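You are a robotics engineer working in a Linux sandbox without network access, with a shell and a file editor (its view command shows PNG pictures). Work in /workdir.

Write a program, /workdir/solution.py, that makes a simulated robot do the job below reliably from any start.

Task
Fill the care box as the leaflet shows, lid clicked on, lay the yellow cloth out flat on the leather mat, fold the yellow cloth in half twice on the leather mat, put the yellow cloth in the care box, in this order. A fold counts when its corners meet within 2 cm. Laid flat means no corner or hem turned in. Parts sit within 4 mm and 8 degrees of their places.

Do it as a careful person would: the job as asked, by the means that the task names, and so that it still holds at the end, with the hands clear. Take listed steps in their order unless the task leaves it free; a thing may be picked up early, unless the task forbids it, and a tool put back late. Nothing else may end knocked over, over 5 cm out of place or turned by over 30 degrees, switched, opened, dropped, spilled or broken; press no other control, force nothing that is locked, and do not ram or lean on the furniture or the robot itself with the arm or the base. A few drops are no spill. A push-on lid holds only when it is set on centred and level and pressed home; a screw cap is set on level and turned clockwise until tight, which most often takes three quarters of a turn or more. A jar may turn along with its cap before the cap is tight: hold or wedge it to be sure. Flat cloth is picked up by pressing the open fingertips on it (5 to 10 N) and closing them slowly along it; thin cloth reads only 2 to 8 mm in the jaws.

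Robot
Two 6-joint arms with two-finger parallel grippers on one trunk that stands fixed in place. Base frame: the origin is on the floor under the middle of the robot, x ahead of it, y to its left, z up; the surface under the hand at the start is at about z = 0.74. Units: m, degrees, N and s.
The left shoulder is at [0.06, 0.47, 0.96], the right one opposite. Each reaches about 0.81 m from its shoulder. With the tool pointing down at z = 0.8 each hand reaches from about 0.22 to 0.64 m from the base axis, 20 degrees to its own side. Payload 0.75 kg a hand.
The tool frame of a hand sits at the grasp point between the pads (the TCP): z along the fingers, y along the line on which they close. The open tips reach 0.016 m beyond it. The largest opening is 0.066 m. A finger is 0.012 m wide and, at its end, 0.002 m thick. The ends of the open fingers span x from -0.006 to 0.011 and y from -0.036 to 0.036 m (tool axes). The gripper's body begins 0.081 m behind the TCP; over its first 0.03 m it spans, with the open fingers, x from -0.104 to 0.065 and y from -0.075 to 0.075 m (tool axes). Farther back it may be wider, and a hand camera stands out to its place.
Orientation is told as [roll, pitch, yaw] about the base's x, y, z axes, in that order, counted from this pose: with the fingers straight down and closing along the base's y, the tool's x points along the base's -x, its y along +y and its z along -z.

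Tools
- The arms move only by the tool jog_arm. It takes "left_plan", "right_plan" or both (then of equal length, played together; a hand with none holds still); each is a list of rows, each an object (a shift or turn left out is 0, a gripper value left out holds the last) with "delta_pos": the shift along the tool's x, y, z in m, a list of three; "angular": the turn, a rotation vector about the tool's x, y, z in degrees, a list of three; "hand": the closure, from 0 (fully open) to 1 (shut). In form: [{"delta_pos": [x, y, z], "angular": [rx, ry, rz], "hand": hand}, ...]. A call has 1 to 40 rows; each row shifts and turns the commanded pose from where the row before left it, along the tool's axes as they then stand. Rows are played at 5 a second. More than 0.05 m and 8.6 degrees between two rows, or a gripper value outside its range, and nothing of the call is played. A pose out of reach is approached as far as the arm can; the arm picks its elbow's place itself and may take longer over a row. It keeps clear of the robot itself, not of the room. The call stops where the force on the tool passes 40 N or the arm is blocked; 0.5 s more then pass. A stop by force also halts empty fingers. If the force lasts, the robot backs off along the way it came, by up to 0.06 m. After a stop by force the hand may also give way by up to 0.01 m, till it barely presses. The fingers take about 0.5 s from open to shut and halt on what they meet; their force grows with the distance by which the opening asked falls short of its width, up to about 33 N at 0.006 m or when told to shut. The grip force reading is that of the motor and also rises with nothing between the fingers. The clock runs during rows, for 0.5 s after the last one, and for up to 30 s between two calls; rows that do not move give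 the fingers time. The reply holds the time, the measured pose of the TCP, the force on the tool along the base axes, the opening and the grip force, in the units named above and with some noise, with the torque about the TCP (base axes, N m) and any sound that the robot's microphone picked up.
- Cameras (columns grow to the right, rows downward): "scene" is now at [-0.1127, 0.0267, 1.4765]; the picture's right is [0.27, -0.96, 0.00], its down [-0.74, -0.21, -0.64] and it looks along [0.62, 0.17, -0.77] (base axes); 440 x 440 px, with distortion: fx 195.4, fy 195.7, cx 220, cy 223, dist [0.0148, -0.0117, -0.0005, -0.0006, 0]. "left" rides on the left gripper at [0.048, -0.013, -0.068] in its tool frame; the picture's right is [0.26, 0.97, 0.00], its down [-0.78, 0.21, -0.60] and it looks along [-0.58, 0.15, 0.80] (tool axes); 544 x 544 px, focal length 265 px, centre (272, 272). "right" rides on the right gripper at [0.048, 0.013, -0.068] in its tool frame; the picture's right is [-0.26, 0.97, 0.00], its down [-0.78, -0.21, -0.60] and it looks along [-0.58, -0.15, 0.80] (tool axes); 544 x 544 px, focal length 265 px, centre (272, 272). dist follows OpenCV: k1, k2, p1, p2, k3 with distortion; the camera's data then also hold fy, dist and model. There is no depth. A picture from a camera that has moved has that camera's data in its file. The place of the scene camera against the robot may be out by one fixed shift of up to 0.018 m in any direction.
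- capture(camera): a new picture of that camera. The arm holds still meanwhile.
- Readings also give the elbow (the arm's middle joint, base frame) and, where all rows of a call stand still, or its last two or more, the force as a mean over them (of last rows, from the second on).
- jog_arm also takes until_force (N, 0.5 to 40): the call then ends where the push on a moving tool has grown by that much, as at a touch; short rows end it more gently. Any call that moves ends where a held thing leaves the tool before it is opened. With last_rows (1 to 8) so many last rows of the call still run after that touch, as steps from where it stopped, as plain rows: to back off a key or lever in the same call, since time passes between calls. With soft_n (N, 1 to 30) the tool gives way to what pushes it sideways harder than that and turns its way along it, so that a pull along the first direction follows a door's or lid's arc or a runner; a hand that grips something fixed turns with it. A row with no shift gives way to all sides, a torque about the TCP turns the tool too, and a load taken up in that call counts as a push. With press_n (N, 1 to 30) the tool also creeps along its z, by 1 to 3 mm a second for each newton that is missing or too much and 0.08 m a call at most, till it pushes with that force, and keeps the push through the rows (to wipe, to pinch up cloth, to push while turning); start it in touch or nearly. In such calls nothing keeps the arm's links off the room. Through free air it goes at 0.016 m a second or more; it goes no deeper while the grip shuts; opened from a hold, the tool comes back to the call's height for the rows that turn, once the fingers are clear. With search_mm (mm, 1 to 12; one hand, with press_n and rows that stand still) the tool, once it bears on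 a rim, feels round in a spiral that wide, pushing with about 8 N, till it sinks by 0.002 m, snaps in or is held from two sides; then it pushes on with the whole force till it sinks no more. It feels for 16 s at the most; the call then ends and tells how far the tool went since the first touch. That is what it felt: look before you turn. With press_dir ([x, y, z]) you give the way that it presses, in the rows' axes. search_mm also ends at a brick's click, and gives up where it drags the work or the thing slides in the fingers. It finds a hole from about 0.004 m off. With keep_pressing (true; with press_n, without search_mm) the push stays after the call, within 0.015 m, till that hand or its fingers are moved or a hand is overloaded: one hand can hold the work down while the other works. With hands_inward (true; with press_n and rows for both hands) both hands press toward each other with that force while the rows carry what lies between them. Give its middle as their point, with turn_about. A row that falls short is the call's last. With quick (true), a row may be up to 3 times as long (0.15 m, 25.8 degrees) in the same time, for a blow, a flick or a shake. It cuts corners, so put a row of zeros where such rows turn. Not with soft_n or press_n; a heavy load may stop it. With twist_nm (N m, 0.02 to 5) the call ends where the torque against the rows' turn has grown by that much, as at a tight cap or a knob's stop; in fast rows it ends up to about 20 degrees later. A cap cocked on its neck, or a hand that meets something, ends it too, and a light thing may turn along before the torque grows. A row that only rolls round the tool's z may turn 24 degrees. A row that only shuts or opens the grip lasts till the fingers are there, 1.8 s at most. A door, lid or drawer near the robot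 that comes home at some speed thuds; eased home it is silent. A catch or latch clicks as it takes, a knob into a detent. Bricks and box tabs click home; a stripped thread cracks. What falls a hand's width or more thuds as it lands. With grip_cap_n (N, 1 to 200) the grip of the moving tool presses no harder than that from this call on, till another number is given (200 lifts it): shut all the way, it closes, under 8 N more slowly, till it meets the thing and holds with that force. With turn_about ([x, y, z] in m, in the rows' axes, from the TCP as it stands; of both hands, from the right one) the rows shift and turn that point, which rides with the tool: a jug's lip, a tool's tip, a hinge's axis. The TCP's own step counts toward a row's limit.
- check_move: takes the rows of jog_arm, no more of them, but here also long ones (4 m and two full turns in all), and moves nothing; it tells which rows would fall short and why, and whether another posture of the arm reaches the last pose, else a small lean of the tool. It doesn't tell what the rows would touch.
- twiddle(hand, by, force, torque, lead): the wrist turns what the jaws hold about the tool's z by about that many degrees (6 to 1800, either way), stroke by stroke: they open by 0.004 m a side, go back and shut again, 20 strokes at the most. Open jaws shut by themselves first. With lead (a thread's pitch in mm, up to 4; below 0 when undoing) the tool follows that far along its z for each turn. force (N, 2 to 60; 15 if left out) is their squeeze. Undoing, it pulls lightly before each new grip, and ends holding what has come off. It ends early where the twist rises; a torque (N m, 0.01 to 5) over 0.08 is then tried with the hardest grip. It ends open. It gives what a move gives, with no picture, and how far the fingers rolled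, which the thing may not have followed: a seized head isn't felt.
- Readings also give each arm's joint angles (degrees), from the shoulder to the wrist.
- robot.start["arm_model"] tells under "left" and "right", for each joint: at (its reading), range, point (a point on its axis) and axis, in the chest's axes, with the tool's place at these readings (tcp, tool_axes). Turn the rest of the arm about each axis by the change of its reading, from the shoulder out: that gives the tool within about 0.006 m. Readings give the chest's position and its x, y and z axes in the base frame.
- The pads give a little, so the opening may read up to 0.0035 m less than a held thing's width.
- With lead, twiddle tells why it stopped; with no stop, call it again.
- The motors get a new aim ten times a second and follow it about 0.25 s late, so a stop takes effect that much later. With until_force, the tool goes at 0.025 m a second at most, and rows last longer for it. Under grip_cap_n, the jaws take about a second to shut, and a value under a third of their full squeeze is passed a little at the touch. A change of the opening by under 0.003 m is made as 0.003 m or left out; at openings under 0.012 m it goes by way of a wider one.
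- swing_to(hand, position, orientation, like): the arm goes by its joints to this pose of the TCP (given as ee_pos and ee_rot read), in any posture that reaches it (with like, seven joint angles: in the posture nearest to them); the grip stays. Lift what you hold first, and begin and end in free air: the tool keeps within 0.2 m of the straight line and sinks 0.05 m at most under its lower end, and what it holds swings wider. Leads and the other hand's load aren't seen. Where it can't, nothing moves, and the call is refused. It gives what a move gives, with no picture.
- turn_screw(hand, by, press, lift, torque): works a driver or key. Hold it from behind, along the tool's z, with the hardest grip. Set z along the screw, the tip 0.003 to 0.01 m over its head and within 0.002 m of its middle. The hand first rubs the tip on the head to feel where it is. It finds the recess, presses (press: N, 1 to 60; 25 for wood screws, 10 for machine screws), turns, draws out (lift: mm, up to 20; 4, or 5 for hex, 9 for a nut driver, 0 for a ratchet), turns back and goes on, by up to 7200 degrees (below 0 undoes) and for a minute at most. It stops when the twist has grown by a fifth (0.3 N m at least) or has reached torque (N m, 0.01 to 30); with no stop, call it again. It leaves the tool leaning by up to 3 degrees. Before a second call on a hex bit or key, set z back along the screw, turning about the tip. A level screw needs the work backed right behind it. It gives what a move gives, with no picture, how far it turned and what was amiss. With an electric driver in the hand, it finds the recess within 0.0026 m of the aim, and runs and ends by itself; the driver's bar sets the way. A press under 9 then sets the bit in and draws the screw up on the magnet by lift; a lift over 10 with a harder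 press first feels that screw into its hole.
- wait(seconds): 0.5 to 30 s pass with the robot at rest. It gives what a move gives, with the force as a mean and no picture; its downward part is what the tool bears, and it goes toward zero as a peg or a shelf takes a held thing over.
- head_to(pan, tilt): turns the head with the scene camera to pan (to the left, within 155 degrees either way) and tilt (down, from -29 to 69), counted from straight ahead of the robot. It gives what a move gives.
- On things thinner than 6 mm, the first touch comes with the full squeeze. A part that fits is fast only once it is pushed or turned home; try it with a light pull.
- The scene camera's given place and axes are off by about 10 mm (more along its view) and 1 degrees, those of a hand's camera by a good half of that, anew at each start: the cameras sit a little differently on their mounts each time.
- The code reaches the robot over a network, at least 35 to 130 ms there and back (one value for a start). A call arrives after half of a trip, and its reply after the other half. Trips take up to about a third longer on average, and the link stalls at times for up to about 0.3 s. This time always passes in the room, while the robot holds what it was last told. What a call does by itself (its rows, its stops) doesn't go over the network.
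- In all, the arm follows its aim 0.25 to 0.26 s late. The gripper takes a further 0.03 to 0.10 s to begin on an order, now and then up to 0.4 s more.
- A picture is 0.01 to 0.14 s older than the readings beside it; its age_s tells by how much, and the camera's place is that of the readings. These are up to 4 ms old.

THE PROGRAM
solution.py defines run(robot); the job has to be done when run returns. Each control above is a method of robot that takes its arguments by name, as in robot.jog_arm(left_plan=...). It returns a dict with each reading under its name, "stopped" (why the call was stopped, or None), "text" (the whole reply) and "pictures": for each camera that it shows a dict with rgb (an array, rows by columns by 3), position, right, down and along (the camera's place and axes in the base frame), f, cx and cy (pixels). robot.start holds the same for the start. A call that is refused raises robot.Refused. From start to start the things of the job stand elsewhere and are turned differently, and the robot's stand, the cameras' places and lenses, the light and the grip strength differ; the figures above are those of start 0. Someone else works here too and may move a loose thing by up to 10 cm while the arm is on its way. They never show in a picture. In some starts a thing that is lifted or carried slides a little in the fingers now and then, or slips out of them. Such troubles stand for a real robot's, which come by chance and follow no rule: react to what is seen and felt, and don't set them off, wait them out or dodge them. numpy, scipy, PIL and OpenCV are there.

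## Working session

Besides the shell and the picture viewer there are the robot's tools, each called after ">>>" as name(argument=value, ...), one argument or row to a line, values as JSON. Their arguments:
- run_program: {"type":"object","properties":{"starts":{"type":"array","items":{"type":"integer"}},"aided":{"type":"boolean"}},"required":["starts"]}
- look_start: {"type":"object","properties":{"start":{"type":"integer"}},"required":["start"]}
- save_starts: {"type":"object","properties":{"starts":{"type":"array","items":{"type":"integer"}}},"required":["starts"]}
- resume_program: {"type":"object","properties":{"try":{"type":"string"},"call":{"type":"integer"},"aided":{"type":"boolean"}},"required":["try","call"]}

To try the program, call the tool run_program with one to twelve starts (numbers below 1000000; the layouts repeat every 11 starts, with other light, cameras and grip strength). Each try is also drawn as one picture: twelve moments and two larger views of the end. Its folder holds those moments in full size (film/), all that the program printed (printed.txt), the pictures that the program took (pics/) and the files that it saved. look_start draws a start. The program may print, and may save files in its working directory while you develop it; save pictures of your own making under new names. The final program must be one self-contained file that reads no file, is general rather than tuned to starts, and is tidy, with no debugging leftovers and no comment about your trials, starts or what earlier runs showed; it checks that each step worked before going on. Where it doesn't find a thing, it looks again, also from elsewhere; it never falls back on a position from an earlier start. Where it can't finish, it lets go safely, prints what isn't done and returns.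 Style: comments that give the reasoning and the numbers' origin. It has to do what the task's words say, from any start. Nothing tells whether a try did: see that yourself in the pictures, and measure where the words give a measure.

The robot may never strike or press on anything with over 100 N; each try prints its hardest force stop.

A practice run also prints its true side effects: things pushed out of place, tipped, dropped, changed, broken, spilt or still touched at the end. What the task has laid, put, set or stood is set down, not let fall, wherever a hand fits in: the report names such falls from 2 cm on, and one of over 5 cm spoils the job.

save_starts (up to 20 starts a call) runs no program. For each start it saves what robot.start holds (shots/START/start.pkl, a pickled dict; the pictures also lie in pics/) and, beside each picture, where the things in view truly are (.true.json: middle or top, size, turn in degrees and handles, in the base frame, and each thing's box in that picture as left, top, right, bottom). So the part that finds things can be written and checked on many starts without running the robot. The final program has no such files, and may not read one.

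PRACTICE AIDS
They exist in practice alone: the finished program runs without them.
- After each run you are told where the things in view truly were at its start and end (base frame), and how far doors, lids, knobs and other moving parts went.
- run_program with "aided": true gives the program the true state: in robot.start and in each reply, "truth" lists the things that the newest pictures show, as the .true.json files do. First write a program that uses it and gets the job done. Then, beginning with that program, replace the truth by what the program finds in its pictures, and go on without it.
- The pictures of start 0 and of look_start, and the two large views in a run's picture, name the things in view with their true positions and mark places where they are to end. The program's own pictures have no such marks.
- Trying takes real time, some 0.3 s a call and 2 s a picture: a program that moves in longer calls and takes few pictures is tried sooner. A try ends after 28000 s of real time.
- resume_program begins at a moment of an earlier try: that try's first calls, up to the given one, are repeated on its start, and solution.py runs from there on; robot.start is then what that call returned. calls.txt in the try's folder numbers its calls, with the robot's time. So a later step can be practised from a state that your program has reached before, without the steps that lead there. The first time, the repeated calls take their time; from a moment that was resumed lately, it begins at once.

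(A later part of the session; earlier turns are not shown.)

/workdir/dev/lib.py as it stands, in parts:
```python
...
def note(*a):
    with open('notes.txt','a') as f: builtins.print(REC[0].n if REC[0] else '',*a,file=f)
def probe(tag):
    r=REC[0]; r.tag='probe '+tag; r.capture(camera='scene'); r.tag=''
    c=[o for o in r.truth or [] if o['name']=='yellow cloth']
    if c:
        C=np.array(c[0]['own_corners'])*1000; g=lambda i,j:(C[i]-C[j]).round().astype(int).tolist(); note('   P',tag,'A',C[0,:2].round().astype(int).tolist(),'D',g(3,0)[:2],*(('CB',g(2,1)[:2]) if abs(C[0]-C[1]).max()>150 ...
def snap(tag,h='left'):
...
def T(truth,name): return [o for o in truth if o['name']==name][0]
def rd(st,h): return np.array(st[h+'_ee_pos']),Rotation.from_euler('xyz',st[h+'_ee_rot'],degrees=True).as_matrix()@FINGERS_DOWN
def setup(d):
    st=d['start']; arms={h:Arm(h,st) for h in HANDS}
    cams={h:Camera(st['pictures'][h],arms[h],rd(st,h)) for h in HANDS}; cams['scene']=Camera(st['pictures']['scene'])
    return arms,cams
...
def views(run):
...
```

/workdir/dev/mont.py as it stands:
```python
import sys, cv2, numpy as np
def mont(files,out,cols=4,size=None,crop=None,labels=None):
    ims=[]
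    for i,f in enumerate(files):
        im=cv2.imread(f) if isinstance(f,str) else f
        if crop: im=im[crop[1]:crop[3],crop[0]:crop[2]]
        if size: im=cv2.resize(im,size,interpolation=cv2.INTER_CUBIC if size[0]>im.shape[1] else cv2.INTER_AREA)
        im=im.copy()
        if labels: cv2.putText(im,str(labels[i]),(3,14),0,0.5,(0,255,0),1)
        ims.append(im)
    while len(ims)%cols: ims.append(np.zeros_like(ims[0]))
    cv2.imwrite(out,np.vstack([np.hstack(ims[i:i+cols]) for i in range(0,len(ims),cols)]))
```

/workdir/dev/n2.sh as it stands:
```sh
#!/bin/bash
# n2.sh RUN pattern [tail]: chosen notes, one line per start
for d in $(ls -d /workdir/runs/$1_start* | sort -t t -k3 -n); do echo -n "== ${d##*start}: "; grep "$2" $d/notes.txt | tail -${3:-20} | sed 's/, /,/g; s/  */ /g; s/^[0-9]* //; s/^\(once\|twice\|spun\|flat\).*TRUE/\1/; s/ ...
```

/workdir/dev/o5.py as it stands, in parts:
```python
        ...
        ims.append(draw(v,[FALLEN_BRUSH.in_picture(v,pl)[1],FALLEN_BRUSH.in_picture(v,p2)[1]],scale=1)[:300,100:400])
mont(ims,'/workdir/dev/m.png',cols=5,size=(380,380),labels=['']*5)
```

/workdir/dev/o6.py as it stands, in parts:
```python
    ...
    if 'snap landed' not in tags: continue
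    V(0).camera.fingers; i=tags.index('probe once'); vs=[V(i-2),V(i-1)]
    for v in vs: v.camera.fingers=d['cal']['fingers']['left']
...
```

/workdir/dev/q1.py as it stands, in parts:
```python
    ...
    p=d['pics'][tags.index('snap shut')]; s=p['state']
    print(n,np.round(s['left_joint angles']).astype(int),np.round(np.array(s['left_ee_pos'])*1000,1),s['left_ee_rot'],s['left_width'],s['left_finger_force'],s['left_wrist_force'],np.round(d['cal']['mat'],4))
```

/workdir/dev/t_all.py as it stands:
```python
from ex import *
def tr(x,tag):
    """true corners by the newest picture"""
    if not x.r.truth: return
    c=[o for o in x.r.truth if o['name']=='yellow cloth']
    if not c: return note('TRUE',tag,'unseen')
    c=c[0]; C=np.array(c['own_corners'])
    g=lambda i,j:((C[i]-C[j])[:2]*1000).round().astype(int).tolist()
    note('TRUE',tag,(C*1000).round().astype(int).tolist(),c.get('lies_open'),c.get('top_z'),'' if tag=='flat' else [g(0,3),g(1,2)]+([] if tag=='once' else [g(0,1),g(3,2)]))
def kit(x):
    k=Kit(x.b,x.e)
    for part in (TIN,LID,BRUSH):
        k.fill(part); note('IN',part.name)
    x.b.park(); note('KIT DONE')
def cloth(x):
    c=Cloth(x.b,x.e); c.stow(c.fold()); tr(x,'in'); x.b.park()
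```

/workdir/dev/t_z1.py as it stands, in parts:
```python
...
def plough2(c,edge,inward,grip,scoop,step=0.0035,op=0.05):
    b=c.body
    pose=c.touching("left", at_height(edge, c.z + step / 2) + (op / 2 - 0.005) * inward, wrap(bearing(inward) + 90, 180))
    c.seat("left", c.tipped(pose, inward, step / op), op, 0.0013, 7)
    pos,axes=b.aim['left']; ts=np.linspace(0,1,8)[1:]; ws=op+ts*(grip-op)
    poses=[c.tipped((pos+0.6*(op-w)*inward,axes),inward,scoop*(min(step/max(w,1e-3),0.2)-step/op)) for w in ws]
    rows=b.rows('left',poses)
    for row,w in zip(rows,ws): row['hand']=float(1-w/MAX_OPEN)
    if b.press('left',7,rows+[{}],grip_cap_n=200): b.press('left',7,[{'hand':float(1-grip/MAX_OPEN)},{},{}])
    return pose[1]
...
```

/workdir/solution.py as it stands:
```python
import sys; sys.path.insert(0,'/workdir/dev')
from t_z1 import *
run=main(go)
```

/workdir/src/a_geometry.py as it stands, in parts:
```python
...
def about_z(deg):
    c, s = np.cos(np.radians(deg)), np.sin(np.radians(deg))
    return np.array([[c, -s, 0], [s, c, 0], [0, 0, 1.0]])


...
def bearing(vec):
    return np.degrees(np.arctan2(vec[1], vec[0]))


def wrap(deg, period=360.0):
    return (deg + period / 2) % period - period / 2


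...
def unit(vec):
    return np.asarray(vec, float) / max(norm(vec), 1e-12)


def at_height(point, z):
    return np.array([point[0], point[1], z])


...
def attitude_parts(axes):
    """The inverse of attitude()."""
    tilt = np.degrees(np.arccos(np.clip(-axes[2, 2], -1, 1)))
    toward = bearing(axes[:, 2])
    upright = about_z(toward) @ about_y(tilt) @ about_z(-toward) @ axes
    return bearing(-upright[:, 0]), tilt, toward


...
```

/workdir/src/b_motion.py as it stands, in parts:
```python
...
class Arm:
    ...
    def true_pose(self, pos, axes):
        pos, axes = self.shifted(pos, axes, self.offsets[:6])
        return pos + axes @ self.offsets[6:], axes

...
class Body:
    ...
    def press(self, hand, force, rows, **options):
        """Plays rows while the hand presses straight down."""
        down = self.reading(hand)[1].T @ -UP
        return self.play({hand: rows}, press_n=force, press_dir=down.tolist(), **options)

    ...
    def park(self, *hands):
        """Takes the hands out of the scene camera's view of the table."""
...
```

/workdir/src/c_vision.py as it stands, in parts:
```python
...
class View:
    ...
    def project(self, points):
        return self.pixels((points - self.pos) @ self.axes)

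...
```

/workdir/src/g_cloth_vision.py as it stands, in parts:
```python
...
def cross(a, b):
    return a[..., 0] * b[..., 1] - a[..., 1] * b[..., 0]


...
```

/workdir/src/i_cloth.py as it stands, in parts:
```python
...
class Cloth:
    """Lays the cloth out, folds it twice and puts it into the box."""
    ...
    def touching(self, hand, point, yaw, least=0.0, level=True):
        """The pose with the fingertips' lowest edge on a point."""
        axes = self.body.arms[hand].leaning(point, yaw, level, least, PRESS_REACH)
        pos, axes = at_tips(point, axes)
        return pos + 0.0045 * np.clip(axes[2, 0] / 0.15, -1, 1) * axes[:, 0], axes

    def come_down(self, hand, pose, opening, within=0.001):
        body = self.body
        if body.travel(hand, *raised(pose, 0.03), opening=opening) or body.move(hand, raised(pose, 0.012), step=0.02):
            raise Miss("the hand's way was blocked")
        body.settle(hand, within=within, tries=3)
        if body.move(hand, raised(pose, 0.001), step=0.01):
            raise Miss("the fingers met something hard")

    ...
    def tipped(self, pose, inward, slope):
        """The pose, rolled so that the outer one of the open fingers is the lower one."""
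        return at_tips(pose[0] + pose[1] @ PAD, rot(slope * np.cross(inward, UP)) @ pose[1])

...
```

```bash
cd /workdir; dev/n2.sh 161 ' P \(once\|shut\|landed\|back\|stroked\|mid\|s[012]\)\|TR \|STOP.*orce\|LEANT' 40 | sed 's/ D \[[-0-9,]*\]//g' | cut -c1-1200; grep -A30 rough runs/161_start12/notes.txt | cut -c1-150 | head -20
```

```text
== 0: once A [461,326] CB [2,0] 752|shut A [461,326] CB [2,0] 764|
== 1: once A [465,325] CB [1,-2] 754|shut A [466,327] CB [0,4] 759|landed A [467,328] B [-14,-36,15] C [18,-211,-5] 779|TR 0.0042 1 4.4/0 4.6/0|back A [466,327] B [-31,-18,14] C [20,-209,-5] 775|
== 2: once A [457,330] CB [1,-3] 754|shut A [457,330] CB [-1,-3] 764|landed A [457,330] B [-9,-75,4] C [-10,-78,1] 780|TR 0.0042 0 4.5/3 4.3/2|back A [457,330] CB [-1,-3] 757|stroked A [464,311] CB [-1,0] 754|shut A [463,311] CB [-1,-5] 764|landed A [471,310] B [-15,-40,25] C [-14,-45,19] 772|TR 0.003 1 5.0/7 3.2/22|back A [465,297] CB [2,10] 764|stroked A [472,275] CB [0,10] 760|shut A [471,267] CB [7,-1] 767|landed A [470,270] B [-23,-45,20] C [-13,-39,12] 783|TR 0.003 0 4.5/3 2.4/22|LEANT 2.4/22|mid A [470,270] B [-12,30,4] C [-9,11,13] 774|s0 A [472,272] B [-9,30,1] C [-1,25,5] 761|s1 A [475,274] B [-9,29,0] C [-3,26,-1] 764|s2 A [471,272] B [-10,29,-1] C [-5,25,-1] 763|
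== 3: once A [462,321] CB [-10,-4] 762|shut A [463,322] CB [-11,2] 763|landed A [463,322] B [-62,-50,0] C [29,-202,-1] 776|TR 0.003 1 5.3/9 3.0/0|STOP 165 in row 4 (left hand): the force on the tool passed its limit at 40 N (the readings|back A [463,322] CB [114,-8] 787|stroked A [464,317] CB [113,-1] 772|
== 5: once A [463,328] CB [0,-3] 756|shut A [464,329] CB [-8,-2] 763|landed A [465,330] B [-17,-66,27] C [-21,-56,14] 776|TR 0.003 0 3.2/1 3.2/2|back A [465,323] CB [-5,49] 759|stroked A [466,311] CB [-11,46] 759|shut A [466,311] CB [-3,43] 762|landed A [466,312] B [1,-32,32] C [5,-190,-1] 776|TR 0.0042 1 7.9/24 3.6/0|back A [466,312] CB [30,74] 767|stroked A [470,300] CB [41,95] 765|shut A [470,300] CB [62,89] 765|landed A [469,304] B [-70,-69,39] C [18,-116,-2] 787|TR 0.0042 0 4.0/0 4.0/0|LEANT 4.0/0|mid A [469,304] B [-90,-75,17] C [18,-115,-1] 776|s0 A [472,313] B [-81,-37,16] C [15,-106,-1] 774|s1 A [474,315] B [-57,-20,15] C [16,-95,-2] 771|s2 A [471,327] B [-66,-30,16] C [19,-102,-1] 769|
== 6: once A [457,325] CB [-3,-2] 757|shut A [458,326] CB [-4,0] 767|landed A [458,326] CB [-1,-1] 756|TR 0.0042 1 6.5/15 4.1/0|back A [457,326] CB [-4,-3] 756|stroked A [468,303] CB [-1,-1] 750|shut A [467,305] CB [-4,-1] 769|landed A [466,306] B [-5,-26,29] C [-19,-29,32] 783|TR 0.0042 0 3.8/0 5.0/4|back A [466,306] CB [38,16] 774|stroked A [464,294] CB [44,20] 771|shut A [461,289] CB [51,17] 772|landed A [458,297] B [-36,-90,10] C [-32,-151,21] 789|TR 0.003 1 3.1/1 3.1/1|LEANT 3.1/0|mid A [458,297] B [-39,-93,8] C [-32,-152,20] 780|s0 A [458,308] B [40,-11,6] C [41,-49,5] 769|s1 A [462,308] B [41,-8,6] C [56,-50,0] 763|s2 A [460,306] B [38,-7,4] C [54,-50,-1] 764|
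== 8: once A [457,360] CB [1,0] 754|shut A [457,360] CB [-10,-3] 759|landed A [458,361] B [-8,-44,27] C [-33,-53,33] 780|TR 0.0042 0 4.3/1 4.3/1|STOP 170 in row 2 (left hand): the force on the tool passed its limit at 40 N (the readings|back A [456,362] B [-5,-5,9] C [-7,-81,6] 774|
== 9: once A [453,322] CB [3,-1] 755|shut A [452,323] CB [4,3] 763|landed A [453,323] B [-16,-78,3] C [48,-164,-4] 778|TR 0.003 1 2.4/2 2.4/1|back A [448,317] CB [81,62] 772|stroked A [453,298] CB [74,54] 771|
== 10: once A [457,330] CB [3,-2] 755|shut A [457,330] CB [0,-4] 764|landed A [458,329] B [-10,-72,7] C [-4,-76,-1] 765|TR 0.003 0 4.2/7 4.5/6|back A [458,331] CB [2,-2] 760|stroked A [460,313] CB [0,-1] 752|shut A [460,308] CB [3,-3] 770|landed A [460,308] B [-6,-57,8] C [-3,-61,2] 773|TR 0.0042 1 5.2/3 4.7/2|back A [461,300] CB [5,0] 762|stroked A [466,287] CB [1,2] 757|shut A [465,278] CB [7,-1] 768|landed A [464,281] B [-1,-35,31] C [50,-153,-7] 781|TR 0.0042 0 4.8/0 4.6/0|LEANT 4.6/0|mid A [464,281] B [-12,3,8] C [54,-153,-7] 775|s0 A [462,302] B [-15,-3,14] C [56,-158,-5] 772|s1 A [461,308] B [-5,2,3] C [69,-138,-3] 776|s2 A [465,308] B [-20,0,3] C [61,-141,-4] 769|
== 11: once A [461,319] CB [2,1] 755|shut A [461,320] CB [4,9] 759|landed A [462,320] B [-14,-40,25] C [26,-181,-2] 782|TR 0.0042 1 3.4/0 3.8/0|STOP 183 in row 1 (left hand): the force on the tool passed its limit at 40 N (the readings|STOP 185 in row 3 (left hand): the force on the tool passed its limit at 40 N (the readings|back A [460,322] B [-47,-21,18] C [32,-199,-2] 772|stroked A [460,313] B [-44,-26,15] C [26,-216,-2] 768|
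== 12: 
== 16: once A [462,328] CB [-3,-1] 762|shut A [464,333] CB [-5,1] 763|landed A [464,333] B [-44,-45,-1] C [-10,-34,16] 772|TR 0.003 1 8.5/9 2.6/1|back A [463,333] CB [46,-63] 765|stroked A [467,317] CB [56,-49] 758|shut A [467,318] CB [-2,-14] 778|landed A [465,317] B [-74,-50,-3] C [-48,-33,-3] 773|TR 0.003 0 2.6/1 3.0/2|back A [463,309] CB [67,-76] 768|stroked A [466,298] CB [69,-46] 757|STOP 271 in row 8 (left hand): the force on the tool passed its limit at 42 N (the readings|shut A [466,270] CB [59,-5] 781|landed A [463,279] B [-69,-16,12] C [-51,7,28] 791|TR 0.0042 1 4.4/2 4.1/1|LEANT 4.1/0|mid A [463,279] B [-71,17,-2] C [-17,26,-2] 766|s0 A [463,282] B [-66,23,0] C [-12,32,0] 766|s1 A [468,281] B [-60,21,-1] C [17,33,-1] 765|s2 A [466,277] B [-60,19,-1] C [14,31,-1] 765|
29 rough [ 0.4   -0.152  0.747] 0.21 heap
38    tips [[494.0, -221.0], [323.0, -148.0]]
42    take left [325.0, -146.0] True [24, -77]
49    pinch left [ 1.4 -4.  -0.8] 31 0
50    width 0.0
55    take left [291.0, -187.0] True [52, -53]
76    pinch left [-4.3 -0.2 10.3] 44 2
78    width 0.0
83    take left [290.0, -192.0] True [52, -51]
83 a corner of the cloth was not gripped; trying again
88 rough [ 0.382 -0.165  0.747] 0.24 heap
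97    tips [[475.0, -216.0], [289.0, -194.0]]
97 Traceback (most recent call last):
  File "/workdir/dev/ex.py", line 66, in run
    try: go(x)
         ~~^^^
  File "/workdir/dev/t_z1.py", line 69, in go
    s=c.lay_out()
  File "/workdir/src/i_cloth.py", line 377, in lay_out
    self.spread(self.get_pair())
```

```bash
cd /workdir; cat > dev/q2.py <<'E'
import sys; sys.path.insert(0,'/workdir/dev')
from lib import *
ims=[];lab=[];N=300
for n in sys.argv[1].split(','):
    n=n.replace('_','_start'); d,V=views(n); tags=[p['tag'] for p in d['pics']]
    for t in sys.argv[2].split(','):
        if 'snap '+t not in tags: continue
        p=d['pics'][tags.index('snap '+t)]; v=V(tags.index('snap '+t)); arms,_=setup(d); a=arms['left']; a.offsets=d['cal']['off']['left']
        pos,ax=a.true_pose(*rd(p['state'],'left')); c=v.project(np.array([pos+TIP*ax[:,2]]))[0].astype(int); s=int(0.33*p['f'])
        im=p['rgb'][max(c[1]-int(1.6*s),0):c[1]+int(0.4*s),c[0]-s:c[0]+s][...,::-1].astype(np.float32)/255
        g=im[...,1]; m=np.percentile(g,85); im=(np.clip(im/m*0.85,0,1)**1.8*255).astype(np.uint8)
        ims.append(cv2.resize(im,(N,N),interpolation=cv2.INTER_CUBIC)); lab.append(n.replace('start','')+' %.1f'%(1000*p['state']['left_width']))
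mont(ims,'/workdir/dev/m.png',cols=int(sys.argv[3]),size=(N,N),labels=lab)
E
python3 dev/q2.py 160_22,160_33,159_0,159_12,161_0,161_2,161_10,155_0,155_1,155_6,159_2,159_5,159_6,159_9,159_16,160_23,160_26,161_5,161_8,159_8,160_28,160_25,160_31,159_3,159_10 shut 5
```

```text
(no output)
```

View /workdir/dev/m.png

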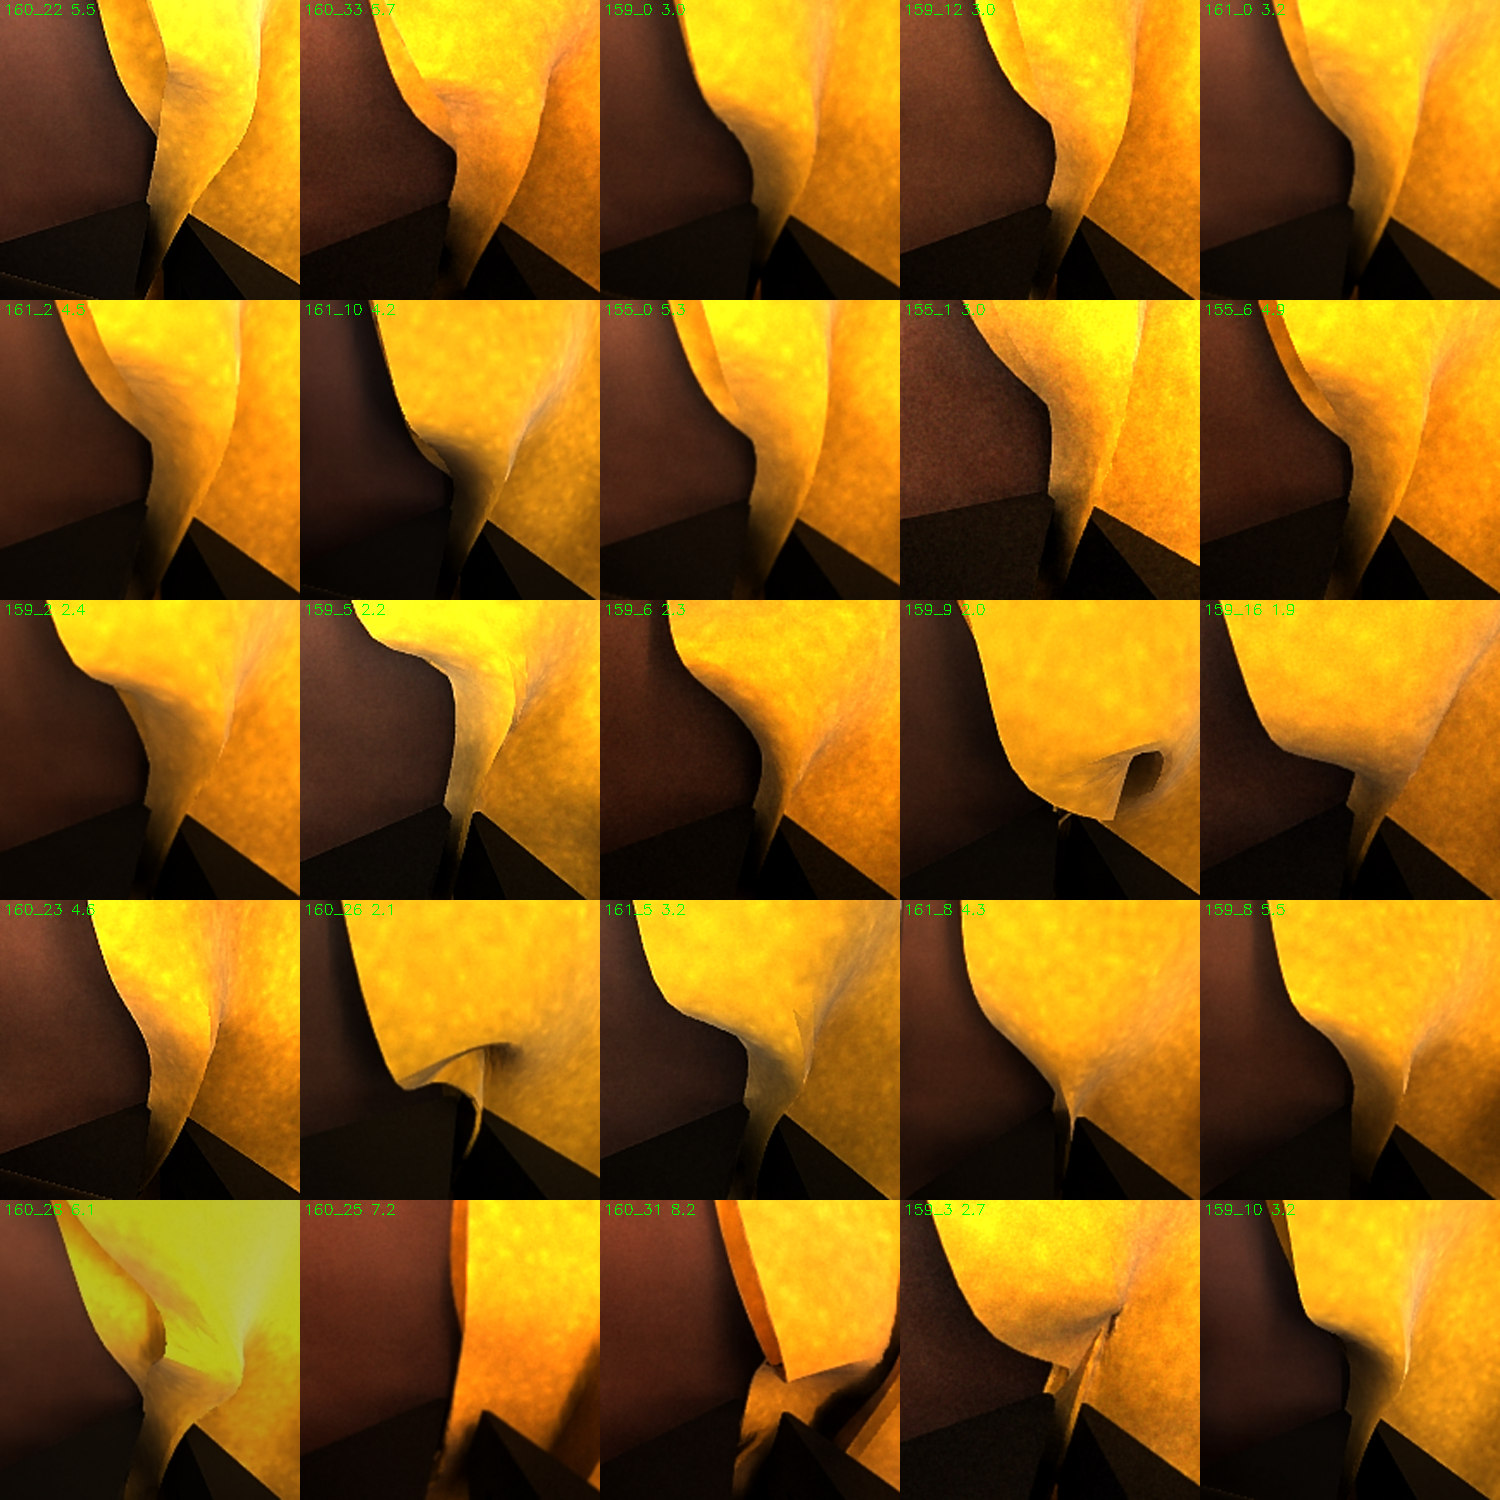

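```bash
cd /workdir; cat > dev/q3.py <<'E'
import sys; sys.path.insert(0,'/workdir/dev')
from lib import *
def row(n):
    st=int(n.split('_')[1]); n=n.replace('_','_start'); d,V=views(n); tags=[p['tag'] for p in d['pics']]
    arms,_=setup(d); a=arms['left']; a.offsets=d['cal']['off']['left']
    i=tags.index('probe shut'); k=d['pics'][i]['n']
    L=[l for l in d['log'] if l['h']=='left' and l['n']<k]
    j=max(q for q,l in enumerate(L) if l['o'].get('grip_cap_n')==200 and 'press_n' in l['o'] and l['rows']>5)
    m=d['cal']['mat']; true=lambda p:(p-m[:3])@about_z(m[3])+[0.455,0.195+0.05*(st%11==8),0.742]
    C=np.array(T(d['pics'][tags.index('probe once')]['truth'],'yellow cloth')['own_corners']); 
    left=unit(at_height(C[0]-C[1],0)); ahead=np.cross(left,UP)
    o=n.replace('start','').ljust(7)
    for pose,w in ((L[j]['before'],0.05),(L[j]['read'],0)):
        pos,ax=a.true_pose(*pose); t=pos+ax@PAD; y=ax[:,1]*np.sign(ax[:,1]@left)
        t=true(t); yaw,tilt,to=attitude_parts(ax)
        o+=' | x %5.1f y %5.1f z %4.1f roll %4.1f pitch %4.1f yaw %5.1f'%(1000*(t-C[1])@ahead,1000*(t-C[1])@left,1000*(t[2]-0.742),np.degrees(y[2]),np.degrees(ax[2,0]),wrap(yaw-bearing(ahead)-m[3]))
    print(o,'| CB',(1000*(C[2]-C[1])).round()[:2],'zB',round(1000*C[1,2]),'top',round(1000*T(d['pics'][tags.index('probe once')]['truth'],'yellow cloth')['top_z']))
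for g in sys.argv[1:]:
    for n in g.split(','): row(n)
    print()
E
python3 dev/q3.py 160_22,160_33,159_0,159_12,161_0,161_2,161_10,155_0,155_1,155_6 159_10,160_23,159_8,160_28 159_2,159_5,159_6,161_5,161_8,159_16,159_9,160_26,159_3,155_2,155_5,155_9,155_16 160_25,160_31,155_8
```

```text
160_22  | x -69.4 y  19.8 z  1.4 roll  4.9 pitch  0.7 yaw   0.5 | x -66.7 y  35.7 z  0.4 roll  2.5 pitch -1.1 yaw   0.9 | CB [2. 0.] zB 744 top 753
160_33  | x -69.3 y  19.5 z  1.9 roll  4.2 pitch  0.2 yaw   1.3 | x -68.5 y  37.3 z  1.5 roll  2.5 pitch -0.9 yaw   1.0 | CB [ 2. -2.] zB 744 top 755
159_0   | x -74.5 y  19.5 z  2.7 roll  4.8 pitch  0.7 yaw   1.7 | x -72.5 y  36.2 z  1.8 roll  2.8 pitch -0.9 yaw   2.0 | CB [-1. -5.] zB 743 top 759
159_12  | x -71.4 y  15.3 z  1.3 roll  4.1 pitch  0.4 yaw   0.9 | x -69.1 y  31.7 z  1.1 roll  2.4 pitch -1.1 yaw   0.9 | CB [-3. -6.] zB 743 top 756
161_0   | x -67.7 y  17.4 z  2.3 roll  4.0 pitch  0.0 yaw   1.5 | x -67.2 y  34.3 z  1.9 roll  2.6 pitch -1.0 yaw   1.3 | CB [2. 0.] zB 744 top 752
161_2   | x -72.6 y  19.7 z  2.9 roll  4.3 pitch  0.3 yaw   0.2 | x -70.5 y  37.3 z  1.9 roll  2.8 pitch -0.9 yaw   0.2 | CB [ 1. -3.] zB 744 top 754
161_10  | x -69.9 y  19.3 z  1.2 roll  4.1 pitch  0.3 yaw   1.3 | x -69.7 y  36.0 z  0.5 roll  2.7 pitch -0.7 yaw   0.9 | CB [ 3. -2.] zB 744 top 755
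155_0   | x -69.1 y  19.6 z  2.2 roll  3.7 pitch -0.1 yaw   0.7 | x -66.0 y  37.1 z  1.8 roll  1.9 pitch -1.8 yaw   0.6 | CB [ 3. -3.] zB 744 top 755
155_1   | x -66.0 y  20.1 z  1.4 roll  3.9 pitch -0.5 yaw   1.1 | x -65.2 y  37.7 z  1.0 roll  2.1 pitch -2.0 yaw   1.3 | CB [ 4. -2.] zB 744 top 755
155_6   | x -71.5 y  20.6 z  1.6 roll  3.9 pitch  0.3 yaw   0.6 | x -70.2 y  37.8 z  1.4 roll  2.1 pitch -0.9 yaw   0.7 | CB [ 2. -2.] zB 744 top 766

159_10  | x -71.2 y  15.9 z  0.9 roll  4.1 pitch  0.2 yaw   1.5 | x -69.8 y  33.7 z  0.7 roll  2.1 pitch -1.1 yaw   1.0 | CB [ 0. -2.] zB 744 top 757
160_23  | x -66.9 y  16.1 z  2.2 roll  4.2 pitch  0.2 yaw   0.6 | x -66.3 y  32.9 z  2.0 roll  2.3 pitch -1.2 yaw   0.1 | CB [-1. -1.] zB 743 top 751
159_8   | x -68.2 y  19.2 z  2.7 roll  4.2 pitch -0.1 yaw   0.9 | x -68.6 y  37.9 z  2.2 roll  3.0 pitch -0.9 yaw   0.7 | CB [0. 1.] zB 744 top 755
160_28  | x -71.4 y  19.2 z  1.6 roll  4.2 pitch  0.3 yaw   0.2 | x -70.7 y  35.8 z  1.3 roll  2.2 pitch -0.9 yaw   0.5 | CB [1. 1.] zB 743 top 756

159_2   | x -70.6 y  19.4 z  3.0 roll  4.6 pitch  0.8 yaw   1.0 | x -69.3 y  36.3 z  2.0 roll  2.4 pitch -0.8 yaw   0.6 | CB [2. 0.] zB 744 top 755
159_5   | x -68.1 y  18.7 z  3.0 roll  4.0 pitch  0.3 yaw  -0.2 | x -68.3 y  37.8 z  2.3 roll  2.5 pitch -1.1 yaw  -0.3 | CB [0. 2.] zB 743 top 751
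159_6   | x -70.0 y  19.8 z  2.1 roll  4.4 pitch  0.5 yaw   1.1 | x -68.5 y  36.5 z  1.4 roll  2.5 pitch -0.9 yaw   0.9 | CB [ 2. -2.] zB 744 top 757
161_5   | x -70.8 y  19.0 z  3.1 roll  4.1 pitch  0.4 yaw   1.9 | x -70.7 y  37.3 z  2.4 roll  2.8 pitch -0.6 yaw   1.4 | CB [ 0. -3.] zB 744 top 756
161_8   | x -69.7 y  19.9 z  2.8 roll  4.5 pitch  0.3 yaw  -0.2 | x -68.0 y  33.2 z  2.2 roll  2.4 pitch -1.4 yaw  -0.5 | CB [1. 0.] zB 743 top 754
159_16  | x -71.0 y  20.5 z  3.4 roll  4.9 pitch  0.4 yaw   1.1 | x -69.6 y  36.2 z  2.5 roll  2.8 pitch -1.1 yaw   1.0 | CB [-1. -2.] zB 743 top 758
159_9   | x -68.3 y  13.6 z  3.2 roll  4.3 pitch  0.5 yaw   0.9 | x -66.3 y  31.1 z  2.6 roll  2.5 pitch -0.9 yaw   1.0 | CB [-11. -10.] zB 743 top 758
160_26  | x -70.5 y  18.1 z  2.8 roll  4.8 pitch  0.8 yaw   1.0 | x -69.0 y  33.4 z  2.1 roll  2.5 pitch -0.7 yaw   1.0 | CB [3. 1.] zB 743 top 754
159_3   | x -67.8 y  20.4 z  3.6 roll  4.2 pitch  0.4 yaw   0.9 | x -66.8 y  37.7 z  3.3 roll  2.3 pitch -0.8 yaw   0.5 | CB [ 3. -4.] zB 744 top 757
155_2   | x -73.5 y  15.1 z  2.6 roll  4.0 pitch  0.1 yaw   1.1 | x -73.8 y  32.2 z  2.2 roll  2.6 pitch -1.2 yaw   0.8 | CB [-1. -7.] zB 744 top 755
155_5   | x -68.1 y  20.6 z  2.7 roll  3.6 pitch -0.3 yaw   0.6 | x -67.5 y  38.1 z  2.4 roll  2.0 pitch -1.6 yaw   0.6 | CB [-1. -1.] zB 743 top 755
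155_9   | x -71.3 y  18.3 z  3.0 roll  3.6 pitch -0.1 yaw   1.2 | x -71.0 y  35.3 z  2.7 roll  1.5 pitch -1.7 yaw   1.2 | CB [ 1. -2.] zB 744 top 756
155_16  | x -74.0 y  17.3 z  2.8 roll  4.0 pitch  0.0 yaw   1.4 | x -73.1 y  34.4 z  2.1 roll  2.3 pitch -1.3 yaw   0.8 | CB [-1. -3.] zB 744 top 756

160_25  | x -66.6 y  17.0 z  6.0 roll  4.6 pitch  0.2 yaw   1.1 | x -66.6 y  34.5 z  5.9 roll  2.5 pitch -0.7 yaw   0.7 | CB [ 3. -1.] zB 744 top 756
160_31  | x -68.6 y  18.7 z  3.4 roll  4.8 pitch  0.7 yaw   0.2 | x -66.8 y  34.2 z  4.2 roll  2.6 pitch -1.0 yaw   0.0 | CB [ 2. -2.] zB 744 top 757
155_8   | x -71.2 y  17.5 z  0.6 roll  3.6 pitch  0.1 yaw   1.1 | x -69.6 y  33.9 z  3.1 roll  2.1 pitch -1.5 yaw   0.5 | CB [ 0. -1.] zB 744 top 756
```

```bash
cd /workdir; cat > dev/t_z2.py <<'E'
from t_all import *
def touch(c,hand,p,yaw,way,roll,op=0.066,force=7):
    b=c.body; pose=c.tipped(c.touching(hand,p+abs(np.radians(roll))*op/2*UP,yaw),way,np.radians(roll))
    c.come_down(hand,pose,op,within=0.002); b.press(hand,force,[{}]*6)
    pos,ax=b.pose(hand); y=ax[:,1]*np.sign(ax[:,1]@way); t=pos+ax@PAD
    return t[2]-c.eyes.mat[2],y[2]
def go(x):
    c=Cloth(x.b,x.e); p=at_height(x.e.mat+0,0)[:3] if 0 else np.array([0.39,x.e.mat[1]-0.11,x.e.mat[2]]); way=np.array([0,1.,0]); o=[]
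    for f in (7,3):
        r=[touch(c,'left',p,0,way,a,force=f) for a in (5,-5)]
        (z1,s1),(z2,s2)=r; e=((z1-z2)/0.034-(s1+s2))/2; z0=z1-0.034*(s1+e)
        o.append('f%d roll err %.2f z0 %.1f (%.1f %.1f)'%(f,np.degrees(e),1000*z0,np.degrees(s1),np.degrees(s2)))
    note('V',*o); x.b.park()
E
sed -i 's/t_z1/t_z2/' solution.py; python3 -c "
import sys; sys.path.insert(0,'dev'); import t_z2"
```

```text
(no output)
```

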